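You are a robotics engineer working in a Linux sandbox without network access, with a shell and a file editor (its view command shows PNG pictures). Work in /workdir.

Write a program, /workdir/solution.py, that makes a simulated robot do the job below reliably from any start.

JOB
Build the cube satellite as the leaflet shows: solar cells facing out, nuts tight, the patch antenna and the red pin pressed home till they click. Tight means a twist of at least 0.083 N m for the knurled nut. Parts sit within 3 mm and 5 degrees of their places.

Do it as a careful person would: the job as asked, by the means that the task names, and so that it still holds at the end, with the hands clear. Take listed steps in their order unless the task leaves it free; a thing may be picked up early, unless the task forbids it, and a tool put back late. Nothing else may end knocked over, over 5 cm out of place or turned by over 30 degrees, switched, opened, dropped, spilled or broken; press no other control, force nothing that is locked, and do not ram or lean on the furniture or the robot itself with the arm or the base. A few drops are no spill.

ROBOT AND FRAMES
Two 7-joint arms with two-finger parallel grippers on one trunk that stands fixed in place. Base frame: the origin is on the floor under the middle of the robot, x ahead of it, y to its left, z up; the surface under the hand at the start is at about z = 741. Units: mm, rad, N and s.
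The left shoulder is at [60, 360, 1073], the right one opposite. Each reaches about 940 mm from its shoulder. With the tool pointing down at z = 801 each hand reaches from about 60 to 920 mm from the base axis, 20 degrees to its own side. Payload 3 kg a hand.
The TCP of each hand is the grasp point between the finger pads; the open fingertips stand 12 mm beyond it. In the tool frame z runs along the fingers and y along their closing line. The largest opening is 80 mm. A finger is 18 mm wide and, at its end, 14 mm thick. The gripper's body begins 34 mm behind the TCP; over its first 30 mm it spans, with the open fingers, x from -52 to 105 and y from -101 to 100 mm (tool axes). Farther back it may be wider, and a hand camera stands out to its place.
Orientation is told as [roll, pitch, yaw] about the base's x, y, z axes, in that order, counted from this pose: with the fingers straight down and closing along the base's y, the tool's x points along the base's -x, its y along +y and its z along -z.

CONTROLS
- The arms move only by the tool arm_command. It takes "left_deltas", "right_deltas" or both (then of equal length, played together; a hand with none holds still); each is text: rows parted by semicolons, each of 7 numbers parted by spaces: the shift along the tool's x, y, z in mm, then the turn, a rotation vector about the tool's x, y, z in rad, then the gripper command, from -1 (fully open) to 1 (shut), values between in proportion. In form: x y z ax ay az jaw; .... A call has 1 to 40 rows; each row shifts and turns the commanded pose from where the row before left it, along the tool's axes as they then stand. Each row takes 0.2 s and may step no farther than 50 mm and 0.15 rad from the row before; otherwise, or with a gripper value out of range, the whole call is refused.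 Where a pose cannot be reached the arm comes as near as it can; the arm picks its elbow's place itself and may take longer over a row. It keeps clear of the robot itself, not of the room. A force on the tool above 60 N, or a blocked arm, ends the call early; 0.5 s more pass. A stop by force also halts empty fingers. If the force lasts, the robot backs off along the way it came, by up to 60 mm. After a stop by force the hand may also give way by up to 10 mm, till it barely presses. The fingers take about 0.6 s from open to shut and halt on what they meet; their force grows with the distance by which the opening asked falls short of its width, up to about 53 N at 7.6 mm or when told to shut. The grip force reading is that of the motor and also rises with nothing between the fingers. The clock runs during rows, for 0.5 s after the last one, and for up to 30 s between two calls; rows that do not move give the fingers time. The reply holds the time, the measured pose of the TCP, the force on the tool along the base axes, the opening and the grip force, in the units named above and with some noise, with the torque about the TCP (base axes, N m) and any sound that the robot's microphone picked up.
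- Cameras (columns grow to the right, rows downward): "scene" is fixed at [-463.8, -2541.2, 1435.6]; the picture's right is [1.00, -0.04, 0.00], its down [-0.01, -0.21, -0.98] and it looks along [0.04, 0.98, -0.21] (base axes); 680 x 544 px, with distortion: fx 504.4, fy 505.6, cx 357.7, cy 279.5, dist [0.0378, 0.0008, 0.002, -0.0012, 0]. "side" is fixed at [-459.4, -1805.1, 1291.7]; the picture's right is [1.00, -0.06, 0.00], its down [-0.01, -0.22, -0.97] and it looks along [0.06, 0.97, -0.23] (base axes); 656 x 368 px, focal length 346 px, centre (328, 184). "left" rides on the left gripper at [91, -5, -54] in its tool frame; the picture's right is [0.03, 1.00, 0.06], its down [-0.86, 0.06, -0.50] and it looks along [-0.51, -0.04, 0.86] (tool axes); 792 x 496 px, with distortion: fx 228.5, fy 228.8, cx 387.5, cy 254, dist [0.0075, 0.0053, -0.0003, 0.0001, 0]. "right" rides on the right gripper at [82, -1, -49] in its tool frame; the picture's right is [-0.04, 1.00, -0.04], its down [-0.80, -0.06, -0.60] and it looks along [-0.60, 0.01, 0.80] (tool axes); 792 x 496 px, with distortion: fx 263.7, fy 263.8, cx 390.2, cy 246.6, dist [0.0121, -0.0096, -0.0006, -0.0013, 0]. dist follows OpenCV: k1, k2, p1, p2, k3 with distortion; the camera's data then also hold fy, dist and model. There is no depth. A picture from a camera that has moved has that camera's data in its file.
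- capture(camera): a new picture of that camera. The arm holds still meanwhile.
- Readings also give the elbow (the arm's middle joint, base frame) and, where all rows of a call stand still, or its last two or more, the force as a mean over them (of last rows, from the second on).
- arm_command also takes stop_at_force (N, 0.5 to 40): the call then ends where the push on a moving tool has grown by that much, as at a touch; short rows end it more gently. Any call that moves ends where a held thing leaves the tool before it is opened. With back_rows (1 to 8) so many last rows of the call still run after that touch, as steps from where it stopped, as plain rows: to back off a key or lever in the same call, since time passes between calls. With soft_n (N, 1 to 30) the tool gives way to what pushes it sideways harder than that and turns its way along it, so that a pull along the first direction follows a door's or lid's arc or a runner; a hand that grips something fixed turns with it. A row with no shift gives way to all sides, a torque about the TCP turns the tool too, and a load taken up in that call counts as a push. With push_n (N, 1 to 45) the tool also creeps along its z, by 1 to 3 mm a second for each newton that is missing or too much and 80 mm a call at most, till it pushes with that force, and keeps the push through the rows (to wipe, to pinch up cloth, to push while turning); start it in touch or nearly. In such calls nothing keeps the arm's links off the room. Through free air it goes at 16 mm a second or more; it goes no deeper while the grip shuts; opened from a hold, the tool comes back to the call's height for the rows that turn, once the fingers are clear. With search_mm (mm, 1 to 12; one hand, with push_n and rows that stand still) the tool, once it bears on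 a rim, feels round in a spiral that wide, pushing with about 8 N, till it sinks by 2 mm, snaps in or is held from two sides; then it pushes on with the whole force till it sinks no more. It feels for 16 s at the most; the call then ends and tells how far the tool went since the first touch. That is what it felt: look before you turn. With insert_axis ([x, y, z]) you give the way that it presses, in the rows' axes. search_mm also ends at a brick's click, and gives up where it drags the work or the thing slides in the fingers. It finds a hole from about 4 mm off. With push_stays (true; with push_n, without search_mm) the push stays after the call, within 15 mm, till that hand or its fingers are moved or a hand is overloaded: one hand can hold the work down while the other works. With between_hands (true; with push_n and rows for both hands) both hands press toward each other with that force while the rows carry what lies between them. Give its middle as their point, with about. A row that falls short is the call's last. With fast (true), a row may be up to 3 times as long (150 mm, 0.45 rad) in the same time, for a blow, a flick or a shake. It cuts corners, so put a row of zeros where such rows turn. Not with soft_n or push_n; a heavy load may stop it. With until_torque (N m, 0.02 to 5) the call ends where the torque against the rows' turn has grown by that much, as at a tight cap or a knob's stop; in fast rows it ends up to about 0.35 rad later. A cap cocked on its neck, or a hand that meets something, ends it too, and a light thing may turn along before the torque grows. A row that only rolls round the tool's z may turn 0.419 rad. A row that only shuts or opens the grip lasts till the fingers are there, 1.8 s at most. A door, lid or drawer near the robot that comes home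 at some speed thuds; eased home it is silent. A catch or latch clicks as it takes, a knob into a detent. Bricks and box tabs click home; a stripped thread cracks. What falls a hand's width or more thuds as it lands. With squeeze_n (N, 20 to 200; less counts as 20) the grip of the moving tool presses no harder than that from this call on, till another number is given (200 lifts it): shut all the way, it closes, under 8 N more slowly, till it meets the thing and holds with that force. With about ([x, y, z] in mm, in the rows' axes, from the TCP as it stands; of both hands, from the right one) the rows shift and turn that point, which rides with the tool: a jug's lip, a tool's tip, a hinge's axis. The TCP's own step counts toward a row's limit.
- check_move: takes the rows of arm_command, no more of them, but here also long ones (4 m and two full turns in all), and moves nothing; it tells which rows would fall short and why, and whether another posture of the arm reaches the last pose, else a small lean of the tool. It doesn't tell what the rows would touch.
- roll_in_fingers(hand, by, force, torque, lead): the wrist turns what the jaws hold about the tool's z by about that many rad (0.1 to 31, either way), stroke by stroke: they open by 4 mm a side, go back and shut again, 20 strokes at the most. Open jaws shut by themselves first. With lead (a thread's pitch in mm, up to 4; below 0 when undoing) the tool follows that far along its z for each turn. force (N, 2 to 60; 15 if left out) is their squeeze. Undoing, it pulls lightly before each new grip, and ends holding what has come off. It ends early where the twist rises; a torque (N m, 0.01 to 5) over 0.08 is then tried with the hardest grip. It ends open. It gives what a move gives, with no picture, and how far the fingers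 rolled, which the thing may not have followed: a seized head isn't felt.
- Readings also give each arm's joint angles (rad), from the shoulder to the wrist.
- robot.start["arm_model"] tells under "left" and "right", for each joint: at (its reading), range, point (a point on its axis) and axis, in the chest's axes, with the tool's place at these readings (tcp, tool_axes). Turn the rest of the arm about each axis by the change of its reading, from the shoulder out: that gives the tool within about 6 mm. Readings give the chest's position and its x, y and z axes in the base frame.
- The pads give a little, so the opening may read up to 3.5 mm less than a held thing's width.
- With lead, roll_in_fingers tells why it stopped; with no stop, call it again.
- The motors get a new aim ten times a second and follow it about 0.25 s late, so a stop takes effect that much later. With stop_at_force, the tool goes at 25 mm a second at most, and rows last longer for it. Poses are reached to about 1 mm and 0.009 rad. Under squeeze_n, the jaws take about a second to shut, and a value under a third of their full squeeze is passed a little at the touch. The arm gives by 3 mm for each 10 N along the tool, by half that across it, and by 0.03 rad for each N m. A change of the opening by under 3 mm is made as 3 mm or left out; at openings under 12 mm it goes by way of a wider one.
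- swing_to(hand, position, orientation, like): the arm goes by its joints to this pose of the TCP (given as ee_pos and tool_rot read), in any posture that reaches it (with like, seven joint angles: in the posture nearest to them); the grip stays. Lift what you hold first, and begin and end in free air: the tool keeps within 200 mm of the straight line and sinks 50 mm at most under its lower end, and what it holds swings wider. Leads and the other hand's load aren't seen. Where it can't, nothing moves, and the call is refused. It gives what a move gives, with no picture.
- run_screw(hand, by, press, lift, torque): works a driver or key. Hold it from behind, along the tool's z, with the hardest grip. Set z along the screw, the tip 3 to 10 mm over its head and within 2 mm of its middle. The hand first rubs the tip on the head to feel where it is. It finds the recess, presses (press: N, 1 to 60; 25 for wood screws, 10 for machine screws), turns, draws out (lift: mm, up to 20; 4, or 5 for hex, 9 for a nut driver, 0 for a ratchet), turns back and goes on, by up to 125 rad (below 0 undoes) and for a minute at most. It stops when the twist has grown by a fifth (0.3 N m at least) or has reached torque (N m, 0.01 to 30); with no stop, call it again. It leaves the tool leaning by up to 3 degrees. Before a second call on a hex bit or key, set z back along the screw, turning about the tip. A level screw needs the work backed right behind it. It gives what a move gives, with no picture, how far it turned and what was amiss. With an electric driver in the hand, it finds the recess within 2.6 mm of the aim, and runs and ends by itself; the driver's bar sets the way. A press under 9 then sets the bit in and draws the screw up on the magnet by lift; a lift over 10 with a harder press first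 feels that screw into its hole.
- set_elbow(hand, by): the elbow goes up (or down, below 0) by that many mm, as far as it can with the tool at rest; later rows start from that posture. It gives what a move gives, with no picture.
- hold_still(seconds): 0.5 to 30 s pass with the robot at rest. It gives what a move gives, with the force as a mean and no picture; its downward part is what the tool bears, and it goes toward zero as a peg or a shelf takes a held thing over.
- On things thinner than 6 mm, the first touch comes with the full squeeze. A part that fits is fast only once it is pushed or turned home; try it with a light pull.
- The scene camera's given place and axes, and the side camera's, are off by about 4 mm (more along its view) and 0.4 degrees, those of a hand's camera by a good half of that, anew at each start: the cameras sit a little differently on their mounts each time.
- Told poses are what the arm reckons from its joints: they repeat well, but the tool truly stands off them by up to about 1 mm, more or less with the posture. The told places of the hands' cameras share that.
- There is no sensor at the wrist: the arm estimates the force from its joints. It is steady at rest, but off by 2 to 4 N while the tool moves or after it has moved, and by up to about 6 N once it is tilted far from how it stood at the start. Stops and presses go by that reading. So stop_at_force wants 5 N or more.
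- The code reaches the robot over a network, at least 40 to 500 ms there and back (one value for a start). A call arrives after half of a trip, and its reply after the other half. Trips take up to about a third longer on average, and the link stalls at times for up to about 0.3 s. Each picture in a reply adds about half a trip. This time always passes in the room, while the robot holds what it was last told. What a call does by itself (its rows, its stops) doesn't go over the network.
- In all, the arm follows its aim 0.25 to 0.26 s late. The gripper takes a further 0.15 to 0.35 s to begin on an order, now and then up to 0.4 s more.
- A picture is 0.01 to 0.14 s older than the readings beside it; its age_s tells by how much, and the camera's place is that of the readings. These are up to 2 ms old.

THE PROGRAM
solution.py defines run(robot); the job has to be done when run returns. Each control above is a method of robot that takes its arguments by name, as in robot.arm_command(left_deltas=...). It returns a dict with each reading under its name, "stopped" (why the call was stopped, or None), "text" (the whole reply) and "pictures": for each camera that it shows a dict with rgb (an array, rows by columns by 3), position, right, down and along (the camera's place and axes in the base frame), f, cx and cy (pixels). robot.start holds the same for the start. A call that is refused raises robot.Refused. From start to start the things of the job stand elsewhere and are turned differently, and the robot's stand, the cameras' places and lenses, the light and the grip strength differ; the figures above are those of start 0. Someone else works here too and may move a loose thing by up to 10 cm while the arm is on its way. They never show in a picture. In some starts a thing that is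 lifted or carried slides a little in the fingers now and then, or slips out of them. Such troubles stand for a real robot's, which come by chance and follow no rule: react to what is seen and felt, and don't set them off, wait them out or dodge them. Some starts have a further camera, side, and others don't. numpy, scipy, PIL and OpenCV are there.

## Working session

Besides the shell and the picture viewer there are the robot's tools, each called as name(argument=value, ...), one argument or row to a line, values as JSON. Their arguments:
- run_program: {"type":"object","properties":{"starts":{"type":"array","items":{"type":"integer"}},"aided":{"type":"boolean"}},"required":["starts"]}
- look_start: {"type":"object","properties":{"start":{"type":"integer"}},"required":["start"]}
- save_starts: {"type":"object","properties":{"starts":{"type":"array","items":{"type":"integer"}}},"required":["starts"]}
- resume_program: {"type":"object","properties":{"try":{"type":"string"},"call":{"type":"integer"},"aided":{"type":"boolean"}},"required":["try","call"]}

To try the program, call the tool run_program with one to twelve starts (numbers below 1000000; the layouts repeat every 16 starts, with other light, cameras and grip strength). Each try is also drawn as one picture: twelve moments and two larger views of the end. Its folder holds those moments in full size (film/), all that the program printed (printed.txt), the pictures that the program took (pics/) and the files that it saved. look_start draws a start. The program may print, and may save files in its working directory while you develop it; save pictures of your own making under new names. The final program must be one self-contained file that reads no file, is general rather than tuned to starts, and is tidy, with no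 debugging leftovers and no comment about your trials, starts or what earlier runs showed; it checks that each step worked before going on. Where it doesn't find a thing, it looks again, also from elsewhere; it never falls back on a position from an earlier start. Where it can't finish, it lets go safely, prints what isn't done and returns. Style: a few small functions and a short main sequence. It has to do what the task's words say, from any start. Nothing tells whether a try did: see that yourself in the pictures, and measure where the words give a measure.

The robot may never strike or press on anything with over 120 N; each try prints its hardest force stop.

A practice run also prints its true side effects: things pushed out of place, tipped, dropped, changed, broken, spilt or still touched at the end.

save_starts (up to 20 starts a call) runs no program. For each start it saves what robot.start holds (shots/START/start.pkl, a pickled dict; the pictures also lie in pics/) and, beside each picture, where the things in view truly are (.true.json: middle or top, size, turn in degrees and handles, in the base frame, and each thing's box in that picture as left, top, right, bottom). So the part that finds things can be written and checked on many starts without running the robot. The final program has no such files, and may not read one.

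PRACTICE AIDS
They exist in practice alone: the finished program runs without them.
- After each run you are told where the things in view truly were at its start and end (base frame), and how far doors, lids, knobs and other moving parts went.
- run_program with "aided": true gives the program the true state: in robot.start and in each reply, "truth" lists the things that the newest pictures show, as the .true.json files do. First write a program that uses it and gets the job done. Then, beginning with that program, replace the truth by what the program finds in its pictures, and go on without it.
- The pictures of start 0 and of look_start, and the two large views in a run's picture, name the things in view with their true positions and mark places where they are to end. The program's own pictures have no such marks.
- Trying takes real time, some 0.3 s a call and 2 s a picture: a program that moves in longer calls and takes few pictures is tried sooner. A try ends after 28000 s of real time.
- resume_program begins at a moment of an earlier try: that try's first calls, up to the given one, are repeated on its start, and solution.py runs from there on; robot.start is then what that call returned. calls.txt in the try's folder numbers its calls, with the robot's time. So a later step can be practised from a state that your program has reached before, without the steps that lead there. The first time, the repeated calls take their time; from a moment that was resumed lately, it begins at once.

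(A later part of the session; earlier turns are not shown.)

```bash
cd /workdir && cat src/a_geom.py src/b_shape.py src/c_view.py
```

```text
"""Builds the cube satellite with two arms, guided by the hand cameras."""
import re
from contextlib import contextmanager, suppress
from dataclasses import dataclass, field, replace
from functools import cached_property, lru_cache
from itertools import product

import cv2
import numpy as np
from scipy import ndimage
from scipy.spatial.transform import Rotation

X, Y, Z = np.eye(3)


class Trouble(Exception):
    """A step that did not work out, but may be tried again."""


class Failure(Exception):
    """The job cannot go on."""


# ---------------------------------------------------------------- poses (4 x 4, mm)

def pose(position=(0, 0, 0), turn=(0, 0, 0)):
    T = np.eye(4)
    T[:3, :3], T[:3, 3] = cv2.Rodrigues(np.array(turn, float))[0], position
    return T


def shift(x=0.0, y=0.0, z=0.0):
    return pose((x, y, z))


def spin(angle, axis=Z):
    return pose(turn=angle * np.asarray(axis, float))


def inv(T):
    return np.linalg.inv(T)


def apply(T, points):
    return np.asarray(points, float) @ T[:3, :3].T + T[:3, 3]


def turn_of(T):
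    return Rotation.from_matrix(T[:3, :3]).as_rotvec()


def yaw_of(T):
    return np.arctan2(T[1, 0], T[0, 0])


def norm(v):
    return np.linalg.norm(v, axis=-1)


def unit(v):
    return v / np.maximum(norm(v), 1e-9)[..., None]


def wrap(angle, period=2 * np.pi):
    return (angle + period / 2) % period - period / 2


def between(start, goal, number):
    way, turn = (goal - start)[:3, 3], turn_of(goal @ inv(start))
    return np.array([pose(start[:3, 3] + t * way, t * turn) @ shift(*-start[:3, 3]) @ start
                     for t in np.linspace(0, 1, number)])


DOWN = spin(np.pi, Y)


# ---------------------------------------------------------------- shapes as edges and solid boxes

class Shape:
    """Edge samples (point, tangent, side seen from, outline radius) and boxes that hide things."""

    def __init__(self, pitch=2.5):
        self.pitch, self.edges, self.boxes = pitch, np.zeros((0, 10)), np.zeros((0, 2, 3))

    def add(self, points, tangent, side, radius=0.0):
        columns = [np.broadcast_to(c, points.shape) for c in (points, tangent, side)]
        self.edges = np.vstack([self.edges, np.hstack(columns + [np.full((len(points), 1), radius)])])
        return self

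    def line(self, a, b, side=0.0, radius=0.0):
        a, b = np.array(a, float), np.array(b, float)
        n = max(1, round(norm(b - a) / self.pitch))
        return self.add(a + np.outer((np.arange(n) + 0.5) / n, b - a), unit(b - a), side, radius)

    def ring(self, x, y, z, r, side=0):
        """A level circle: all of it, or only its near (side 1) or far (side -1) half as seen."""
        angle = np.linspace(0, 2 * np.pi, max(12, 2 * round(np.pi * r / self.pitch)), endpoint=False)
        out = np.outer(np.cos(angle), X) + np.outer(np.sin(angle), Y)
        return self.add([x, y, z] + r * out, np.cross(Z, out), side * out)

    def rect(self, xs, ys, z, side=0):
        for sign, x, y in zip((-1, 1), sorted(xs), sorted(ys)):
            self.line((x, ys[0], z), (x, ys[1], z), side * sign * X)
            self.line((xs[0], y, z), (xs[1], y, z), side * sign * Y)
        return self

    def solid(self, xs, ys, zs):
        self.boxes = np.concatenate([self.boxes, [np.sort([xs, ys, zs]).T]])
        return self

    def box(self, xs, ys, zs, plain=False):
        """A plain box has no visible edge between its top and its sides."""
        for x in xs:
            for y in ys:
                self.line((x, y, zs[0]), (x, y, zs[1]))
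        return self.rect(xs, ys, zs[1], -plain).rect(xs, ys, zs[0], 1).solid(xs, ys, zs)

    def barrel(self, x, y, r, zs):
        for side in (-r, r):
            self.line((x, y, zs[0]), (x, y, zs[1]), radius=side)
        return self.solid((x - 0.7 * r, x + 0.7 * r), (y - 0.7 * r, y + 0.7 * r), zs)

    def drum(self, x, y, r, zs, plain=False):
        return self.ring(x, y, zs[1], r, -plain).ring(x, y, zs[0], r, 1).barrel(x, y, r, zs)

    def join(self, other, T=np.eye(4), edges=True):
        """Takes in another shape; its boxes stay along the axes."""
        if edges:
            e = other.edges
            turned = (e[:, 3:9].reshape(-1, 2, 3) @ T[:3, :3].T).reshape(-1, 6)
            self.edges = np.vstack([self.edges, np.hstack([apply(T, e[:, :3]), turned, e[:, 9:]])])
        middles, halves = apply(T, other.boxes.mean(1)), np.ptp(other.boxes, axis=1) @ T[:3, :3].T ** 2 / 2
        self.boxes = np.concatenate([self.boxes, np.stack([middles - halves, middles + halves], 1)])
        return self

    @property
    def corners(self):
        return self.boxes[:, np.indices((2, 2, 2)).reshape(3, -1).T, [0, 1, 2]].reshape(-1, 3)

    @cached_property
    def radius(self):
        return norm(self.corners[:, :2]).max()

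    def hides(self, points, eye):
        """Which points lie behind a box, as seen from the eye (all in the shape's own axes)."""
        with np.errstate(divide="ignore", invalid="ignore"):
            t = (self.boxes[None] + [[0.15], [-0.15]] - points[:, None, None]) / (eye - points)[:, None, None]
        enter, leave = t.min(2).max(2), t.max(2).min(2)
        return ((enter < leave) & (leave > 0) & (enter < 1)).any(1)


def hand_shape(opening):
    """The hand in tool axes, a little oversize."""
    hand = Shape().solid((-34, 31), (-104, 104), (-125, -35))
    for side in (-1, 1):
        inner = side * (opening / 2 - 1.5)
        hand.solid((-11, 11), (inner, inner + side * 19), (-12, 13))
        hand.solid((-13, 13), (inner + side * 2, inner + side * 31), (-40, -8))
    return hand


def lattice(xs, ys, zs):
    return np.stack(np.meshgrid(xs, ys, zs), -1).reshape(-1, 3).astype(float)


@lru_cache
def hand_skin(opening):
    """Points on the fingers, the hand, its camera and the wrist, in tool axes."""
    finger = lattice(np.linspace(-9, 9, 6), np.linspace(0, 1, 7), np.linspace(-32, 12, 12))
    finger[:, 1] = opening / 2 + finger[:, 1] * (14 + 0.45 * np.maximum(-4 - finger[:, 2], 0))
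    across, middle = np.linspace(-101, 101, 52), range(-32, 33, 4)
    return np.vstack([finger, finger * [1, -1, 1], lattice(middle, across, [-34]), lattice(range(36, 113, 4), middle, [-34]),
                      lattice([-32, 32], across, range(-106, -34, 8)), lattice(range(-53, -32, 4), middle, [-45]),
                      lattice([-53], middle, range(-101, -45, 8)), lattice([-60, 60], range(-48, 49, 8), range(-250, -100, 12))])


# ---------------------------------------------------------------- pictures and edge fitting

@dataclass(eq=False)
class Thing:
    shape: Shape
    T: np.ndarray
    scale: float = 1.0
    kind: object = None
    support: float = 0.0

    def at(self, points):
        return apply(self.T, self.scale * np.asarray(points, float))

    def local(self, points):
        return apply(inv(self.T), points) / self.scale


def grain_of(image):
    """Edge strength (up to 1) times the cosine and sine of twice the direction across the edge."""
    gx, gy = (cv2.Sobel(image, -1, *d) / 8 / (0.5 + image.mean(2, keepdims=True) / 200) for d in ((1, 0), (0, 1)))
    grain = np.dstack([(gx * gx - gy * gy).sum(2), 2 * (gx * gy).sum(2)])
    size = np.maximum(norm(grain), 1e-6)[..., None]
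    return cv2.GaussianBlur(grain / size * size ** 0.5 / (size ** 0.5 + 12), (0, 0), 0.7)


class View:
    """One picture of a hand camera. `lens` holds the correction of the camera's told place."""

    def __init__(self, picture, lens, others=()):
        self.rgb, self.lens, self.others = picture["rgb"], lens, list(others)
        self.image = cv2.GaussianBlur(self.rgb.astype(np.float32), (0, 0), 0.7)
        self.told = shift(*picture["position"])
        axes = np.array([picture["right"], picture["down"], picture["along"]]).T
        self.told[:3, :3] = Rotation.from_matrix(axes).as_matrix()
        self.focal = np.array([picture["f"], picture.get("fy", picture["f"])])
        self.centre = np.array([picture["cx"], picture["cy"]])
        self.dist = np.array(picture.get("dist", np.zeros(5)), float)

    @property
    def T(self):
        return self.told @ self.lens

    def pixels(self, points, T=None):
        c = apply(inv(self.T if T is None else T), points)
        x, y = (np.clip(c[..., i] / np.maximum(c[..., 2], 1e-3), -2.6, 2.6) for i in (0, 1))
        k1, k2, p1, p2, k3 = self.dist
        r2 = x * x + y * y
        gain = 1 + r2 * (k1 + r2 * (k2 + r2 * k3))
        uv = np.stack([x * gain + 2 * p1 * x * y + p2 * (r2 + 2 * x * x),
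                       y * gain + p1 * (r2 + 2 * y * y) + 2 * p2 * x * y], -1) * self.focal + self.centre
        folded = (1 + r2 * (3 * k1 + r2 * (5 * k2 + 7 * r2 * k3)) < 0.3) | (r2 > 6.7)
        return np.where(folded[..., None], -1e3, uv)

    def rays(self, uv):
        flat = cv2.undistortPoints(np.reshape((uv - self.centre) / self.focal, (-1, 1, 2)), np.eye(3), self.dist)
        return unit(np.c_[flat[:, 0], np.ones(len(flat))] @ self.T[:3, :3].T)

    def sees(self, points, others=()):
        uv = self.pixels(points)
        seen = ((uv > 4) & (uv < np.array(self.rgb.shape[1::-1]) - 5)).all(-1)
        for thing in [*self.others, *others]:
            seen[seen] = ~thing.shape.hides(thing.local(points[seen]), thing.local(self.T[:3, 3]))
        return seen

    def sample(self, uv, image=None):
        uv = uv.astype(np.float32)
        return cv2.remap(self.image if image is None else image, uv[..., 0], uv[..., 1], cv2.INTER_LINEAR,
                         borderMode=cv2.BORDER_REPLICATE)

    def outline(self, thing, others=()):
        """The thing's visible edge points (own axes), with their pixels and normals in the picture."""
        e = thing.shape.edges
        sight = thing.local(self.T[:3, 3]) - e[:, :3]
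        points = e[:, :3] + e[:, 9:] * unit(np.cross(e[:, 3:6], sight))
        keep = (e[:, 6:9] * sight).sum(1) >= 0
        keep[keep] = self.sees(thing.at(points[keep]), [thing, *others])
        points = points[keep]
        uv = self.pixels(thing.at(points))
        along = self.pixels(thing.at(points + e[keep, 3:6])) - uv
        keep = norm(along) > 0.15
        return points[keep], uv[keep], unit(along[keep])[:, ::-1] * [1, -1]

    @cached_property
    def grain(self):
        return grain_of(self.image)

    @cached_property
    def clear(self):
        """1 where the hand and its load are not in the way."""
        uv = np.dstack(np.meshgrid(*(np.arange(1.5, size, 4) for size in self.rgb.shape[1::-1])))
        seen = self.sees(self.T[:3, 3] + 300 * self.rays(uv)).reshape(uv.shape[:2])
        return cv2.resize(ndimage.binary_erosion(seen).astype(np.float32), self.rgb.shape[1::-1])

    def match(self, uv, normal):
        """How well edges with these normals lie at these pixels: a mean over the last axis but one."""
        twice = np.stack([normal[..., 0] ** 2 - normal[..., 1] ** 2, 2 * normal[..., 0] * normal[..., 1]], -1)
        return (self.sample(uv, self.grain) * twice).sum(-1).mean(-1)

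    def edges_moved(self, uv, normal, reach):
        """Offset (px) and weight along each normal, for the best shift of the whole outline."""
        moves = np.mgrid[-reach:reach + 1, -reach:reach + 1].reshape(2, -1).T
        some = slice(None, None, 1 + len(uv) // 300)
        score = self.match(uv[some] + moves[:, None], normal[some]) / (1 + (norm(moves) / reach / 3) ** 2)
        return normal @ moves[score.argmax()], np.full(len(uv), 4 * max(score.max(), 0) ** 2)

    def edges_near(self, uv, normal, reach):
        """Offset (px) and weight of the clearest colour step along each normal."""
        steps = np.arange(-reach - 1.0, reach + 1.01, 0.5)
        line = uv[:, None] + steps[:, None] * normal[:, None]
        aside = normal[:, None, ::-1] * [1, -1]
        colour = sum(self.sample(line + k * aside) for k in (-1, 0, 1)) / 3
        slope = norm(colour[:, 2:] - colour[:, :-2]) / (0.5 + colour.mean((1, 2))[:, None] / 200)
        before, here, after = slope[:, :-2], slope[:, 1:-1], slope[:, 2:]
        peak = (here >= before) & (here > after)
        offset = steps[2:-2] + 0.25 * (after - before) / np.maximum(2 * here - before - after, 1e-6)
        worth = peak * here ** 2 / (here ** 2 + 10 ** 2)
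        best = np.arange(len(uv)), (worth * np.sqrt(here) / (1 + (1.5 * offset / reach) ** 2)).argmax(1)
        return np.where(peak[best], offset[best], 0), worth[best]


FLAT, STANDING = (5, 5, 0.3, 1e-4, 1e-4, 0.3, 1e-5), (3, 3, 0.5, 1e-4, 1e-4, 0.05, 1e-5)
NEAR = (3, 3, 2, 2, 1.5, 1.5)
FAR, WIDE = (12, 5, *NEAR), (24, 8, 4, *NEAR)


def fit(thing, views, spread=FLAT, reaches=FAR, others=(), axes=np.eye(3), lens_spread=(1e-6, 1e-6)):
    """A copy of the thing, moved till its edges lie on those in the pictures, with the share that does as support.

    spread: how far it may stray from its given pose (shift and turn in these axes, scale).
    reaches: how far edges are looked for in each round (px). lens_spread: the same as spread, for the camera's place.
    """
    lens = views[0].lens
    given, given_lens = thing, lens.copy()
    sigma = np.r_[spread, np.repeat(lens_spread, 3)]
    state = np.zeros(13)
    for reach in reaches:
        H, g, agree = np.diag(sigma ** -2.0), -state / sigma ** 2, [np.zeros(5)]
        for view in views:
            points, uv, normal = view.outline(thing, others)
            if len(points) < 3:
                continue
            offset, worth = (view.edges_moved if reach > 4 else view.edges_near)(uv, normal, reach)
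            J = edge_jacobian(view, thing, thing.at(points), normal)
            J[:, :6] = J[:, :6] @ np.kron(np.eye(2), axes)
            weight = worth / (1 + (reach <= 4) * (offset / (0.3 * reach)) ** 2) ** 2 / (0.4 + len(points) / 100)
            H += J.T @ (J * weight[:, None])
            g += J.T @ (weight * offset)
            agree.append(worth * (abs(offset) < 0.8))
        state += np.linalg.solve(H, g)
        T = pose(given.T[:3, 3] + axes @ state[:3], axes @ state[3:6]) @ shift(*-given.T[:3, 3]) @ given.T
        thing = replace(given, T=T, scale=given.scale * (1 + state[6]), support=np.concatenate(agree).mean())
        lens[:] = given_lens @ pose(state[7:10], state[10:])
    return thing


def best_of(things):
    return max(things, key=lambda thing: thing.support)


def edge_jacobian(view, thing, points, normal):
    """How far edge points move along their normals per change of the thing's pose and scale, and of the lens."""
    uv = view.pixels(points)
    grad = np.stack([((view.pixels(points + 0.05 * axis) - uv) * normal).sum(1) / 0.05 for axis in (X, Y, Z)], 1)
    arm, R = points - thing.T[:3, 3], view.T[:3, :3]
    return np.c_[grad, np.cross(arm, grad), (arm * grad).sum(1),
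                 -grad @ R, -np.cross(points - view.T[:3, 3], grad) @ R]
```

```bash
cd /workdir && cat src/d_parts.py src/e_arm.py
```

```text
# ---------------------------------------------------------------- the kit at its nominal size, each part as it lies

RODS = np.array([(-33, 30), (33, 34), (-33, -30), (33, -26)], float)
ROD_TIP, RAIL_TOP = 128.0, 120.7
SLOTS = [shift(0, y, 4.6) for y in (-31, 4, 39, 73)]
QUARTERS = [spin(k * np.pi / 2) for k in range(4)]


def frame_shape():
    frame = Shape(3).box((-64.4, 64.4), (-64.4, 64.4), (0, 6.8)).rect((-50, 50), (-50, 50), 16.1)
    frame.solid((-50, 50), (-50, 50), (6.8, 16.1)).join(Shape(1.5).box((-23.7, 23.7), (37.3, 42.2), (16.1, 20.3), True))
    rail = Shape(1).solid((42, 50), (42, 50), (16.1, RAIL_TOP - 8))
    for span in (41.4, 44.6), (44.6, 49.8):
        rail.rect(span, span, RAIL_TOP).solid(span, span, (16.1, RAIL_TOP))
    for quarter, (x, y) in zip(QUARTERS, RODS):
        frame.join(rail, quarter).join(Shape(1.5).drum(x, y, 4.25, (16.1, 20.3), True))
        frame.barrel(x, y, 1.8, (20.3, ROD_TIP - 3)).solid((x - 1, x + 1), (y - 1, y + 1), (ROD_TIP - 3, ROD_TIP))
    return frame


def plate_shape(half, notch, zs, plain):
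    side = Shape(2).solid((0, half), (-notch, notch), zs)
    for z, seen in zip(zs, (1, -plain)):
        side.line((half, -notch, z), (half, notch, z), seen * X)
        for sign in (-1, 1):
            side.line((notch, sign * notch, z), (half, sign * notch, z), seen * sign * Y)
    plate = Shape(1.2)
    for quarter in QUARTERS:
        plate.join(side, quarter)
    return plate


def board_shape(header):
    board = plate_shape(44, 40, (0, 1.8), True).join(Shape(2).box((-23.9, 23.9), (37.3, 42.5), (1.8, header), True))
    for x, y in RODS:
        board.ring(x, y, 2, 4.65).ring(x, y, 2, 2.25)
    return board


def battery_shape():
    cells = Shape(2).barrel(-9.5, 12.3, 9.4, (-30, 30)).barrel(9.5, 12.3, 9.4, (-30, 30))
    holder = Shape(2).rect((-19.8, 19.8), (-30.9, 30.9), 1.8, 1).solid((-19.8, 19.8), (-30.9, 30.9), (1.8, 11))
    return board_shape(29.3).join(cells, spin(np.pi / 2, X)).join(holder)


def chip_shape(header, x, y, plain):
    return board_shape(header).join(Shape(2).box((-x, x), (-y, y), (1.8, 15.5), plain))


def deck_shape():
    deck = plate_shape(50, 40.9, (26.9, 30.4), False).join(Shape(2).drum(0, 0, 21.2, (30.4, 41.6)))
    deck.rect((-2.85, 2.85), (-2.85, 2.85), 48.9).solid((-2.85, 2.85), (-2.85, 2.85), (41.6, 48.9))
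    deck.drum(0, -36, 5.9, (30.4, 35.9)).ring(0, -36, 35.9, 3.7)
    for x, y in RODS:
        deck.ring(x, y, 30.4, 2.2).solid((x - 4, x + 4), (y - 4, y + 4), (0, 27))
    return deck


def spacer_shape():
    spacer = Shape(1.5).solid((-3, 3), (-26, 26), (0, 23.6))
    for side in (-1, 1):
        spacer.ring(0, 30 * side, 27.6, 5).ring(0, 30 * side, 27, 2.35).line((3 * side, -24, 23.6), (3 * side, 24, 23.6))
        spacer.solid((-4, 4), (26 * side, 34 * side), (0, 27))
    return spacer


def panel_shape():
    flat = Shape(2).solid((-43, 43), (0.9, 92.8), (-1, 1)).line((-27, 87.3, 1), (27, 87.3, 1), Z)
    for side, y in (-1, 1), (1, 92.7):
        flat.line((35.7 * side, 15, 1), (35.7 * side, 79, 1), Z).line((35.7 * side, 79, 1), (27.4 * side, 87.3, 1), Z)
        for radius in (-1, 1):
            flat.line((42.9 * side, 2, 0), (42.9 * side, 92, 0), radius=radius).line((-42, y, 0), (42, y, 0), radius=radius)
    return Shape().join(flat, spin(np.pi / 2, X))


def rack_shape(emptied):
    rack = Shape(3).box((-49.8, 49.8), (-90, 90), (0, 4.3), True).solid((-30, 30), (-50, 90), (4.3, 24.3))
    for slot in SLOTS[:emptied]:
        rack.join(Shape(6).line((-30, -0.5, 19.7), (30, -0.5, 19.7)).line((-30, 2.5, 19.7), (30, 2.5, 19.7)), slot)
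    for slot in SLOTS[emptied:]:
        rack.join(Shape().solid((-46, 46), (-4, 4), (0, 94)), slot)
    return rack.join(Shape(1.5).ring(0, -74.6, 24.3, 8.9).ring(0, -74.6, 24.3, 2.7).solid((-6, 6), (-81, -68), (0, 24)))


def nut_shape():
    return Shape(1).ring(0, 0, 16.8, 7.5).ring(0, 0, 16.8, 2.2).solid((-5.3, 5.3), (-5.3, 5.3), (0, 16.8))


def patch_shape():
    return Shape(1.5).box((-12.5, 12.5), (-12.5, 12.5), (0, 11.8))


def pin_shape():
    upright = Shape(1).barrel(0, 0, 2.2, (5, 20)).barrel(0, 0, 7, (-20.5, 2.5))
    return Shape().join(upright.ring(0, 0, -21.3, 6.5).ring(0, 0, 3.9, 6.5), shift(z=7) @ spin(np.pi / 2, Y))


def above(value, limit):
    """A soft value > limit."""
    return np.clip(0.5 + (value / (limit + 1e-3) - 1) / 0.2, 0, 1)


def gold(r, g, b):
    return above(r, 1.35 * b) * above(g, 1.2 * b) * above(g, 0.55 * r)


def red(r, g, b):
    return above(r, 1.7 * g) * above(r, 1.4 * b)


def green(r, g, b):
    return above(g, 1.2 * r) * above(g, 0.98 * b)


def blue(r, g, b):
    return above(b, 1.3 * r) * above(b, 1.1 * g)


def grey(r, g, b):
    return above(np.minimum(np.minimum(r, g), b) + 5, 0.75 * np.maximum(np.maximum(r, g), b))


def white(r, g, b):
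    return grey(r, g, b) * above(g, 85)


def spots(xs, ys):
    return np.array([(x, y) for x in xs for y in ys], float)


@dataclass(eq=False)
class Kind:
    """level: height of the outline to look for. turns: how often in a turn that outline repeats, and the part itself.

    spots: places at that level which have the colour. grips: (x, y, height of the fingertips, yaw, width).
    """
    name: str
    count: int
    shape: Shape
    level: float
    turns: tuple
    colour: callable
    spots: np.ndarray
    grips: list


ACROSS = np.pi / 2
ROUND = np.arange(12) * np.pi / 12
CORNERS = np.vstack([spots((-39, -26, 26, 39), (-18, 18)), spots((-18, 18), (-39, -26, 26, 39))])
FRAME = Kind("frame", 1, frame_shape(), 11, (4, 1), grey, 1.46 * CORNERS,
             [(x, y, tips, yaw, width) for tips in (98, 111)
              for x, y, yaw, width in ((-29, 0, 0, 64), (29, 4, 0, 64), (0, -24, 1.63, 70), (0, 28, 1.63, 70))])
RACK = Kind("rack", 1, rack_shape(0), 3, (1, 1), white, spots((-44, -22, 22, 44), (-84, -72)),
            [*((0, -75, 11, yaw, 17.6) for yaw in ROUND), *((0, y, 11, ACROSS, 60) for y in (-41, -13, 22))])
BATTERY = Kind("battery board", 1, battery_shape(), 2, (4, 1), green, CORNERS,
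               [(0, 0, 4.5, ACROSS, 39.6), (0, 40, 22.5, 0, 5.2)])
COMPUTER = Kind("computer board", 1, chip_shape(29.3, 17.9, 17.9, True), 2, (4, 1), blue, CORNERS,
                [(0, 0, 5, ACROSS, 35.8), (0, 40, 19.5, 0, 5.2)])
RADIO = Kind("radio board", 1, chip_shape(10.8, 18.8, 19.8, False), 2, (4, 1), red, CORNERS,
             [(0, 0, 5, ACROSS, 37.6)])
DECK = Kind("antenna deck", 1, deck_shape(), 30, (4, 1), gold, CORNERS, [(0, 0, 33, yaw, 42.4) for yaw in ROUND[3:10]])
SPACER = Kind("spacer bar", 4, spacer_shape(), 25, (2, 2), grey, spots([0], range(-20, 21, 5)),
              [(0, 0, 10, ACROSS, 6), (3, 0, 10, 0, 70), (-3, 0, 10, 0, 70)])
PANEL = Kind("solar panel", 4, panel_shape(), 94, (2, 1), green, spots(range(-40, 41, 8), [0]), [(0, 0, 81, 0, 2)])
NUT = Kind("knurled nut", 4, nut_shape(), 17, (36, 36), gold, spots((-3, 3), (-3, 3)), [(0, 0, 10.5, yaw, 16) for yaw in ROUND])
PATCH = Kind("patch antenna", 1, patch_shape(), 12, (4, 4), white, spots((-9, 0, 9), (-9, 0, 9)),
             [(*aside * spin(yaw)[:2, 0], tips, yaw, 25) for yaw in (0, ACROSS) for aside, tips in ((0, 3), (-6, 3), (6, 3), (0, 9))])
PIN = Kind("red pin", 1, pin_shape(), 7, (1, 1), red, spots((-18, -12, -6, 0), (-3, 3)),
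           [(-12, 0, 1.5, 0, 14), (-16, 0, 1.5, 0, 14), *((-9, 0, 1.5, yaw, 27) for yaw in (-0.9, -0.5, 0.5, 0.9)),
            *((0, y, 1.5, yaw, 44) for yaw in ROUND[5:8] for y in (-4, 0, 4))])


# ---------------------------------------------------------------- the arms

REST = np.eye(4)
FOREARM = np.array([(x, y, -66 + 0.4 * max(y - 100, -x - 10, 0)) for x in range(-60, 200, 10) for y in range(-70, 141, 10)
                    if y < 180 - 0.5 * x])
SCATTER = np.diag(np.repeat([0.33, 0.003], 3) ** 2)


class Arm:
    """One arm. T is the measured pose of its tool, aim the commanded one; load is what it holds, in the tool's axes."""

    def __init__(self, robot, side):
        self.robot, self.side = robot, side
        self.sign = 1 if side == "left" else -1
        self.shoulder = np.array(robot.start["chest position"]) + [60, 360 * self.sign, 0]
        self.lens, self.opening, self.load, self.clicked = np.eye(4), 80.0, None, False
        self.read(robot.start)
        self.aim, self.doubt, self.posture = self.T, SCATTER, self.joints
        self.mount = inv(self.T) @ View(robot.start["pictures"][side], self.lens).told

    def read(self, reply):
        rotation = Rotation.from_euler("xyz", reply[f"{self.side}_tool_rot"]).as_rotvec()
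        self.T = pose(reply[f"{self.side}_ee_pos"], rotation) @ DOWN
        self.width, self.joints = reply[f"{self.side}_gripper_width"], reply[f"{self.side}_joint angles"]
        self.clicked |= bool(re.search("heard:.*(snap|click)", reply["text"]))
        self.reply = reply

    @property
    def twisted(self):
        return abs(self.joints[2]) > 0.8

    def wrist(self, T):
        """For poses of the tool: how far the wrist is from the shoulder, and the last joint's angle from its middle."""
        x, y, z = np.moveaxis(inv(T)[..., :3, :] @ [*self.shoulder, 1] + 207 * Z, -1, 0)
        return np.hypot(np.hypot(x, y) - 88, z), wrap(-np.arctan2(y, x) - 0.785 * self.sign)

    def strain(self, T, slack=0.0):
        """Grows towards the limits of the arm's reach, and is infinite beyond them."""
        stretch, roll = self.wrist(T)
        strain = np.maximum(stretch - 680, 0) / 30 + np.maximum(abs(roll) - 2.3, 0) / 0.4
        return np.where((stretch > 712 - slack) | (abs(roll) > 2.74 - slack / 70), np.inf, strain)

    def skin(self, T, opening):
        """For a pose of the tool: points on the hand, and under the forearm, which bulges inwards at the wrist."""
        elbow = self.shoulder
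        for _ in range(3):
            back = unit(apply(inv(T), elbow) * [1, 1, 0])
            wrist = apply(T, 88 * back - 207 * Z)
            half = (wrist - self.shoulder) / 2
            elbow = self.shoulder + half + max(360 ** 2 - half @ half, 40 ** 2) ** 0.5 * Z
        along, inward = unit(elbow - wrist), self.sign * T[:3, :3] @ np.cross(back, Z)
        forearm = wrist + FOREARM @ [along, inward, self.sign * np.cross(along, inward)]
        return np.vstack([apply(T, hand_skin(opening)), forearm])

    def within_reach(self, T):
        """The pose, drawn towards the shoulder as far as need be."""
        while self.wrist(T)[0] > 710:
            T = shift(*5 * unit(self.shoulder - T[:3, 3])[:2]) @ T
        return T

    def steps(self, start, goal, stride):
        """Rows for a straight way, on which the last joint does not pass its stop."""
        across = np.cross(start[:3, 2], goal[:3, 2])
        swing = unit(across) * np.arctan2(norm(across), start[:3, 2] @ goal[:3, 2])
        roll = yaw_of(inv(pose(turn=swing) @ start) @ goal)
        expected = self.wrist(goal)[1] - self.wrist(start)[1]
        roll = expected + wrap(roll - expected)
        way = goal[:3, 3] - start[:3, 3]
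        n = int(max(norm(way) / stride, np.hypot(norm(swing), roll) / 0.145)) + 1
        poses = [pose(start[:3, 3] + t * way, t * swing) @ shift(*-start[:3, 3]) @ start @ spin(t * roll)
                 for t in np.linspace(0, 1, n + 1)]
        return [inv(a) @ b for a, b in zip(poses, poses[1:])]

    def row(self, step):
        """A step is a change of the pose, or a new opening of the fingers."""
        if np.isscalar(step):
            self.opening, step = min(step, 80), REST
        return " ".join(f"{value:.6f}" for value in (*step[:3, 3], *turn_of(step), 1 - self.opening / 40))

    def send(self, steps, **options):
        """Plays the steps; tells whether they ran to their end without the touch that the options ask for."""
        for first in range(0, len(steps), 40):
            rows = "; ".join(map(self.row, steps[first:first + 40]))
            self.read(self.robot.arm_command(**{f"{self.side}_deltas": rows}, **options))
            stopped = self.reply["stopped"] or ""
            lost = self.load and (self.width < 0.2 or "left the tool" in stopped)
            if lost or (stopped and "stop_at_force" not in options):
                self.aim, self.load = self.T, None if lost else self.load
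                raise Trouble("a thing slipped from the fingers" if lost else "the arm met something")
            if stopped:
                return False
        return True

    def track(self, goal):
        """Rows add up on a pose that is not told: a Kalman filter finds it in the readings, which scatter about it."""
        back = inv(goal) @ self.aim
        A = np.kron(np.eye(2), back[:3, :3])
        A[:3, 3:] = np.cross(back[:3, 3], back[:3, :3].T).T
        miss = inv(goal) @ self.T
        miss = np.r_[miss[:3, 3], turn_of(miss)]
        doubt = A @ self.doubt @ A.T + SCATTER * (1e4 if (miss ** 2 > 9 * SCATTER.diagonal()).any() else 0.01)
        gain = doubt @ inv(doubt + SCATTER)
        self.aim, self.doubt = goal @ pose(*np.split(gain @ miss, 2)), doubt - gain @ doubt

    def move(self, *goals, stride=45):
        """Goes through the poses, with a rest at each; tells whether it got there."""
        steps = []
        for start, goal in zip((self.aim, *goals), goals):
            steps += self.steps(start, goal, stride) + [REST]
        self.send(steps)
        self.track(goals[-1])
        return norm((self.aim - goals[-1])[:3, 3]) < 0.5

    def settle(self, goal):
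        if not any(self.move(goal) for _ in range(4)):
            raise Trouble("the arm did not get to its goal")

    def swing(self, goal):
        """Goes to the pose by the joints, back to a posture like the first one."""
        angles = Rotation.from_matrix((goal @ DOWN)[:3, :3]).as_euler("xyz")
        self.read(self.robot.swing_to(hand=self.side, position=goal[:3, 3].tolist(), orientation=angles.tolist(),
                                      like=list(self.posture)))
        self.aim, self.doubt = self.T, SCATTER

    def touch(self, way, force):
        """Goes straight on till it meets something with that force; returns how much of the way is left."""
        start, self.aim = self.aim, shift(*way) @ self.aim
        if self.send(self.steps(start, self.aim, 45) + [REST], stop_at_force=force):
            return 0.0
        gone = unit(way) @ (self.T - start)[:3, 3]
        self.aim = shift(*gone * unit(way)) @ start
        return norm(way) - gone

    def grip(self, opening, **options):
        self.send([opening, REST], **options)
        return self.width

    def roll(self, angle, twist):
        """Turns what is between the fingers by the angle; tells whether the twist was reached before that."""
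        self.read(self.robot.roll_in_fingers(hand=self.side, by=angle, force=20, torque=twist, lead=0.75))
        self.aim, self.doubt = self.T, SCATTER
        return "torque asked" in self.reply["text"]

    def look(self):
        return self.view_of(self.robot.capture(camera=self.side))

    def view_of(self, reply):
        view = View(reply["pictures"][self.side], self.lens)
        view.tool = view.told @ inv(self.mount)
        view.others.append(Thing(hand_shape(self.width), view.tool))
        return view

    def facing(self, point, distance, yaw=0.0, lean=0.0):
        """The pose in which the camera looks straight at the point, the fingers leaning back by lean."""
        T = spin(yaw) @ spin(lean, Y) @ DOWN
        return shift(*(point - apply(T @ self.mount, distance * Z))) @ T
```

```bash
cd /workdir && cat src/f_find.py src/g_bench.py
```

```text
# ---------------------------------------------------------------- finding things in views from above

CELL = 2.0
GRID = np.stack(np.meshgrid(np.arange(420, 1060, CELL), np.arange(-680, 680, CELL), [0.0], indexing="ij"), -1)[:, :, 0]


def cells(points):
    """The grid's indices under the points."""
    index = np.rint((points[..., :2] - GRID[0, 0, :2]) / CELL).astype(int)
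    return tuple(np.moveaxis(np.clip(index, 0, np.array(GRID.shape[:2]) - 1), -1, 0))


def from_above(view, z):
    """The picture laid on the grid at that height, and how well it shows each cell."""
    uv = view.pixels(GRID + z * Z)
    sight = view.T[:3, 3] - GRID - z * Z
    weight = view.sample(uv, view.clear) * np.maximum(sight[..., 2], 0) ** 3 / norm(sight) ** 5
    return view.sample(uv), (1e5 * weight).astype(np.float32)


def stencil(kind, yaw, scale):
    """The kind's edges and coloured spots from above, to be laid over a grain and a colour map."""
    edges = kind.shape.edges
    edges = edges[(abs(edges[:, 2] - kind.level) < 7.5) & (abs(edges[:, 5]) < 0.7)]
    points = edges[:, :3] + edges[:, 9:] * np.cross(edges[:, 3:6], Z)
    half = int(scale * norm(points[:, :2]).max() / CELL) + 3
    image = np.zeros((2 * half + 1, 2 * half + 1, 3), np.float32)
    copies = kind.turns[0] // kind.turns[1]
    for k in range(copies):
        R = spin(yaw + 2 * np.pi * k / kind.turns[0])[:2, :2]
        twice = 2 * np.arctan2(*(edges[:, 3:5] @ R.T).T) + np.pi
        for places, values in ((points[:, :2], np.c_[np.cos(twice), np.sin(twice), 0 * twice]), (kind.spots, Z)):
            index = np.rint(scale * places @ R.T / CELL).astype(int) + half
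            np.add.at(image, tuple(index.T), values / len(places) / copies)
    return cv2.GaussianBlur(image, (0, 0), 0.5)


def likely_poses(kind, views, floor, scale, number, allowed=True):
    """The poses on the floor, with their scores, in which the kind's outline and colour match best."""
    total, weights = 0, 1e-3
    for view in views:
        image, weight = from_above(view, floor + scale * kind.level)
        total = total + weight[..., None] * np.dstack([grain_of(image), kind.colour(*cv2.split(image))])
        weights = weights + weight[..., None]
    maps = cv2.split((total / weights).astype(np.float32))
    period = 2 * np.pi / kind.turns[0]
    yaws = np.linspace(0, period, int(period * norm(kind.shape.edges[:, :2]).mean() / 3) + 1, endpoint=False)
    scores = []
    for yaw in yaws:
        a, b, colour = (cv2.filter2D(m, -1, s) for m, s in zip(maps, cv2.split(stencil(kind, yaw, scale))))
        scores.append((a + b) * np.minimum(colour, 0.7) * allowed)
    score, best = np.max(scores, 0), np.argmax(scores, 0)
    peaks = np.argwhere((score == ndimage.maximum_filter(score, 5)) & (score > 0.4 * score.max()) & (score > 0.005))
    found = [(score[i, j], pose(GRID[i, j] + floor * Z, yaws[best[i, j]] * Z)) for i, j in peaks]
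    return sorted(found, key=lambda one: -one[0])[:number]


def best_views(views, point, number=3):
    def merit(view):
        sight = view.T[:3, 3] - point
        return view.sees(point + 25 * np.array([X, Y, -X, -Y, 0 * Z])).mean() * sight[2] ** 3 / norm(sight) ** 5
    return sorted(views, key=merit)[-number:]


def colour_share(thing, views, others=()):
    """How many of the thing's spots show its colour, in the view that shows most."""
    kind = thing.kind
    points = thing.at(np.c_[kind.spots, np.full(len(kind.spots), kind.level)])
    shares = [kind.colour(*view.sample(view.pixels(points)[None])[0].T)[view.sees(points, others)] for view in views]
    return max(share.sum() / max(len(share), 1) for share in shares)


def footprint(things, margin):
    mask = np.zeros(GRID.shape[:2], np.uint8)
    for thing in things:
        corners = cells(thing.at(thing.shape.corners))
        cv2.fillConvexPoly(mask, cv2.convexHull(np.int32(corners).T[:, ::-1].copy()), 1)
    return distance_to(mask) <= margin


def distance_to(mask):
    return CELL * cv2.distanceTransform((mask == 0).astype(np.uint8), cv2.DIST_L2, 5).clip(0, 1e3)


def bare_mat(views, table):
    """The cells in which the table's blue mat is seen, and the cells of the whole mat."""
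    seen, weights = 0, 1e-3
    for view in views:
        image, weight = from_above(view, table)
        light = image.sum(2) + 1
        hue = image / light[..., None]
        bluish = (weight > 0.1 * weight.max()) & (hue[..., 2] > 1.15 * hue[..., 0])
        if bluish.sum() > 2000:
            mat = np.median(hue[bluish], 0)
            alike = (norm(hue - mat) < 0.5 * norm(mat - 1 / 3)) & (light > 0.55 * np.median(light[bluish]))
            seen, weights = seen + weight * alike, weights + weight
    bare = ndimage.binary_opening(seen / weights > 0.2, iterations=2)
    labels, _ = ndimage.label(bare)
    bare &= np.bincount(labels.ravel())[labels] > 3000
    outline = cv2.convexHull(np.int32(np.argwhere(bare)[:, ::-1]))
    return bare, cv2.fillConvexPoly(np.zeros(bare.shape, np.uint8), outline, 1) > 0


# ---------------------------------------------------------------- what is known of the table and the things on it

SEEN, SLACK = 0.4, 4.0
LOOSE_KINDS = (RACK, DECK, RADIO, BATTERY, COMPUTER, PATCH, NUT, SPACER, PIN)


@dataclass
class Bench:
    """used: the parts that are built in, in the frame's nominal axes. bare, mat, ground: maps on the grid."""
    table: float = 755.0
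    frame: Thing = None
    loose: list = field(default_factory=list)
    used: list = field(default_factory=list)
    bare: np.ndarray = None
    mat: np.ndarray = None
    ground: np.ndarray = 0.0
    rack_home: np.ndarray = None
    slack: float = 0.0

    @property
    def scale(self):
        return self.frame.scale

    @property
    def rack(self):
        if not self.all_of(RACK):
            raise Trouble("the rack is not to be seen")
        return self.all_of(RACK)[0]

    def draft(self):
        """A copy to plan with, which allows for the frame and the rack ending a little off their planned places."""
        return replace(self, frame=replace(self.frame), loose=[*map(replace, self.loose)], used=[*self.used], slack=SLACK)

    def things(self, *without):
        return [thing for thing in (self.frame, *self.loose) if thing not in without]

    def all_of(self, kind):
        return [thing for thing in self.loose if thing.kind is kind]

    def built_in(self, kind):
        return sum(part.kind is kind for part in self.used)

    def missing(self, kind):
        return kind.count - len(self.all_of(kind)) - self.built_in(kind)

    def single_out_panel(self):
        """Makes the foremost panel in the rack a thing of its own."""
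        slot, self.rack.shape = SLOTS[self.built_in(PANEL)], rack_shape(self.built_in(PANEL) + 1)
        self.loose.append(Thing(PANEL.shape, self.rack.T @ shift(*self.scale * slot[:3, 3]), self.scale, PANEL))

    def build_in(self, part, seat):
        self.loose.remove(part)
        self.used.append(replace(part, T=seat))
        self.frame.shape = Shape().join(self.frame.shape).join(part.shape, seat, edges=part.kind not in (PANEL, NUT, PIN))

    def find_frame(self, views):
        """Finds the empty frame, whose size and foot give the kit's scale and the table's height."""
        poses = [found for z in range(729, 754, 6) for found in likely_poses(FRAME, views, z, 0.96, 2)]
        tries = []
        for _, T in sorted(poses, key=lambda one: -one[0])[:4]:
            near = best_views(views, T[:3, 3])
            for scale in (0.92, 0.96, 1.0):
                tries.append(fit(Thing(frame_shape(), T, scale, FRAME), near, (5, 5, 5, 1e-4, 1e-4, 0.1, 0.02)))
        best = best_of(tries)
        near = best_views(views, best.T[:3, 3])
        tries = [fit(replace(best, T=best.T @ turn), near, (5, 5, 5, 1e-4, 1e-4, 0.1, 0.02)) for turn in QUARTERS]
        self.frame = best_of(tries)
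        self.table = self.frame.T[2, 3]
        return self.frame.support > SEEN

    def find_frame_again(self, views):
        poses = [T @ turn for _, T in likely_poses(FRAME, views, self.table, self.scale, 4) for turn in QUARTERS]
        best = best_of(fit(replace(self.frame, T=T), best_views(views, T[:3, 3])) for T in [self.frame.T, *poses])
        if best.support > SEEN:
            self.frame.T = best.T

    def find_loose(self, views, kept=()):
        former, self.loose = self.loose, [*kept]
        self.bare, self.mat = bare_mat(views, self.table)
        for kind in LOOSE_KINDS:
            self.find(kind, views, [thing.T for thing in former if thing.kind is kind])

    def map_trays(self):
        """Wide things that hide the mat are trays with a floor and a rim if parts lie on them, else rise like the leaflet."""
        standing = footprint([thing for thing in self.things() if thing.T[2, 3] < self.table + 2], 4)
        inside = distance_to(self.bare | standing | ~self.mat)
        wide, _ = ndimage.label((distance_to(inside > 68) < 100) & (inside > 0))
        trays = np.isin(wide, [wide[cells(thing.T[:3, 3])] for thing in self.loose])
        self.ground = (wide > 0) * np.where(trays, np.where(inside < 9, 11, 4), 5 + 1.5 * inside)

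    def place_of(self, seat):
        """A pose that is given in the frame's nominal axes, in the base's."""
        return self.frame.T @ pose(self.scale * seat[:3, 3], turn_of(seat))

    def seat_at(self, place):
        seat = inv(self.frame.T) @ place
        return pose(seat[:3, 3] / self.scale, turn_of(seat))

    def room_under(self, points, things, aimed_at=None):
        """By how much the points could sink before one of them touches something."""
        room = (points[:, 2] - self.table - self.ground[cells(points)]).min()
        for thing in things:
            low, high = thing.shape.boxes.transpose(1, 2, 0)
            near = points[points[:, 2] < thing.T[2, 3] + high[2].max() + room]
            margin = 1.5 + self.slack * (thing.kind in (FRAME, RACK) and thing is not aimed_at)
            near = near[np.hypot(*(near[:, :2] - thing.T[:2, 3]).T) < thing.shape.radius + 2 * margin]
            if len(near):
                x, y, z = thing.local(near).T[..., None]
                over = (x > low[0] - margin) & (x < high[0] + margin) & (y > low[1] - margin) & (y < high[1] + margin)
                room = np.min(thing.scale * (z - high[2])[over], initial=room)
        return room

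    def floor_under(self, thing):
        around = footprint([thing], 10) & ~footprint([thing], 3)
        return self.table + 4 * (self.bare[around].mean() < 0.3)

    def find(self, kind, views, former):
        """Adds the things of the kind that the views show and that are not known yet."""
        missing = self.missing(kind)
        if missing <= 0:
            return
        allowed = self.mat & (GRID[..., 0] < 1000) & (self.ground < 12) & ~footprint(self.things(), 2)
        poses = likely_poses(kind, views, self.table + 2, self.scale, 2 * missing + 2, allowed)
        shape, tries = rack_shape(self.built_in(PANEL)) if kind is RACK else kind.shape, []
        for score, T in poses + [(1.25 * best, T) for best, _ in poses[:1] for T in former]:
            T = shift(z=self.floor_under(Thing(shape, T, self.scale)) - T[2, 3]) @ T
            near = best_views(views, T[:3, 3])
            for k in range(kind.turns[0] // kind.turns[1]):
                thing = Thing(shape, T @ spin(2 * np.pi * k / kind.turns[0]), self.scale, kind)
                tries.append((score, fit(thing, near, reaches=FAR[1:], others=self.things())))
        for _, thing in sorted(tries, key=lambda one: -one[0] * one[1].support):
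            taken = footprint(self.things(), 2)[cells(thing.T[:3, 3])]
            if missing and not taken and thing.support > SEEN and colour_share(thing, views) > 0.4:
                self.loose.append(thing)
                missing -= 1
```

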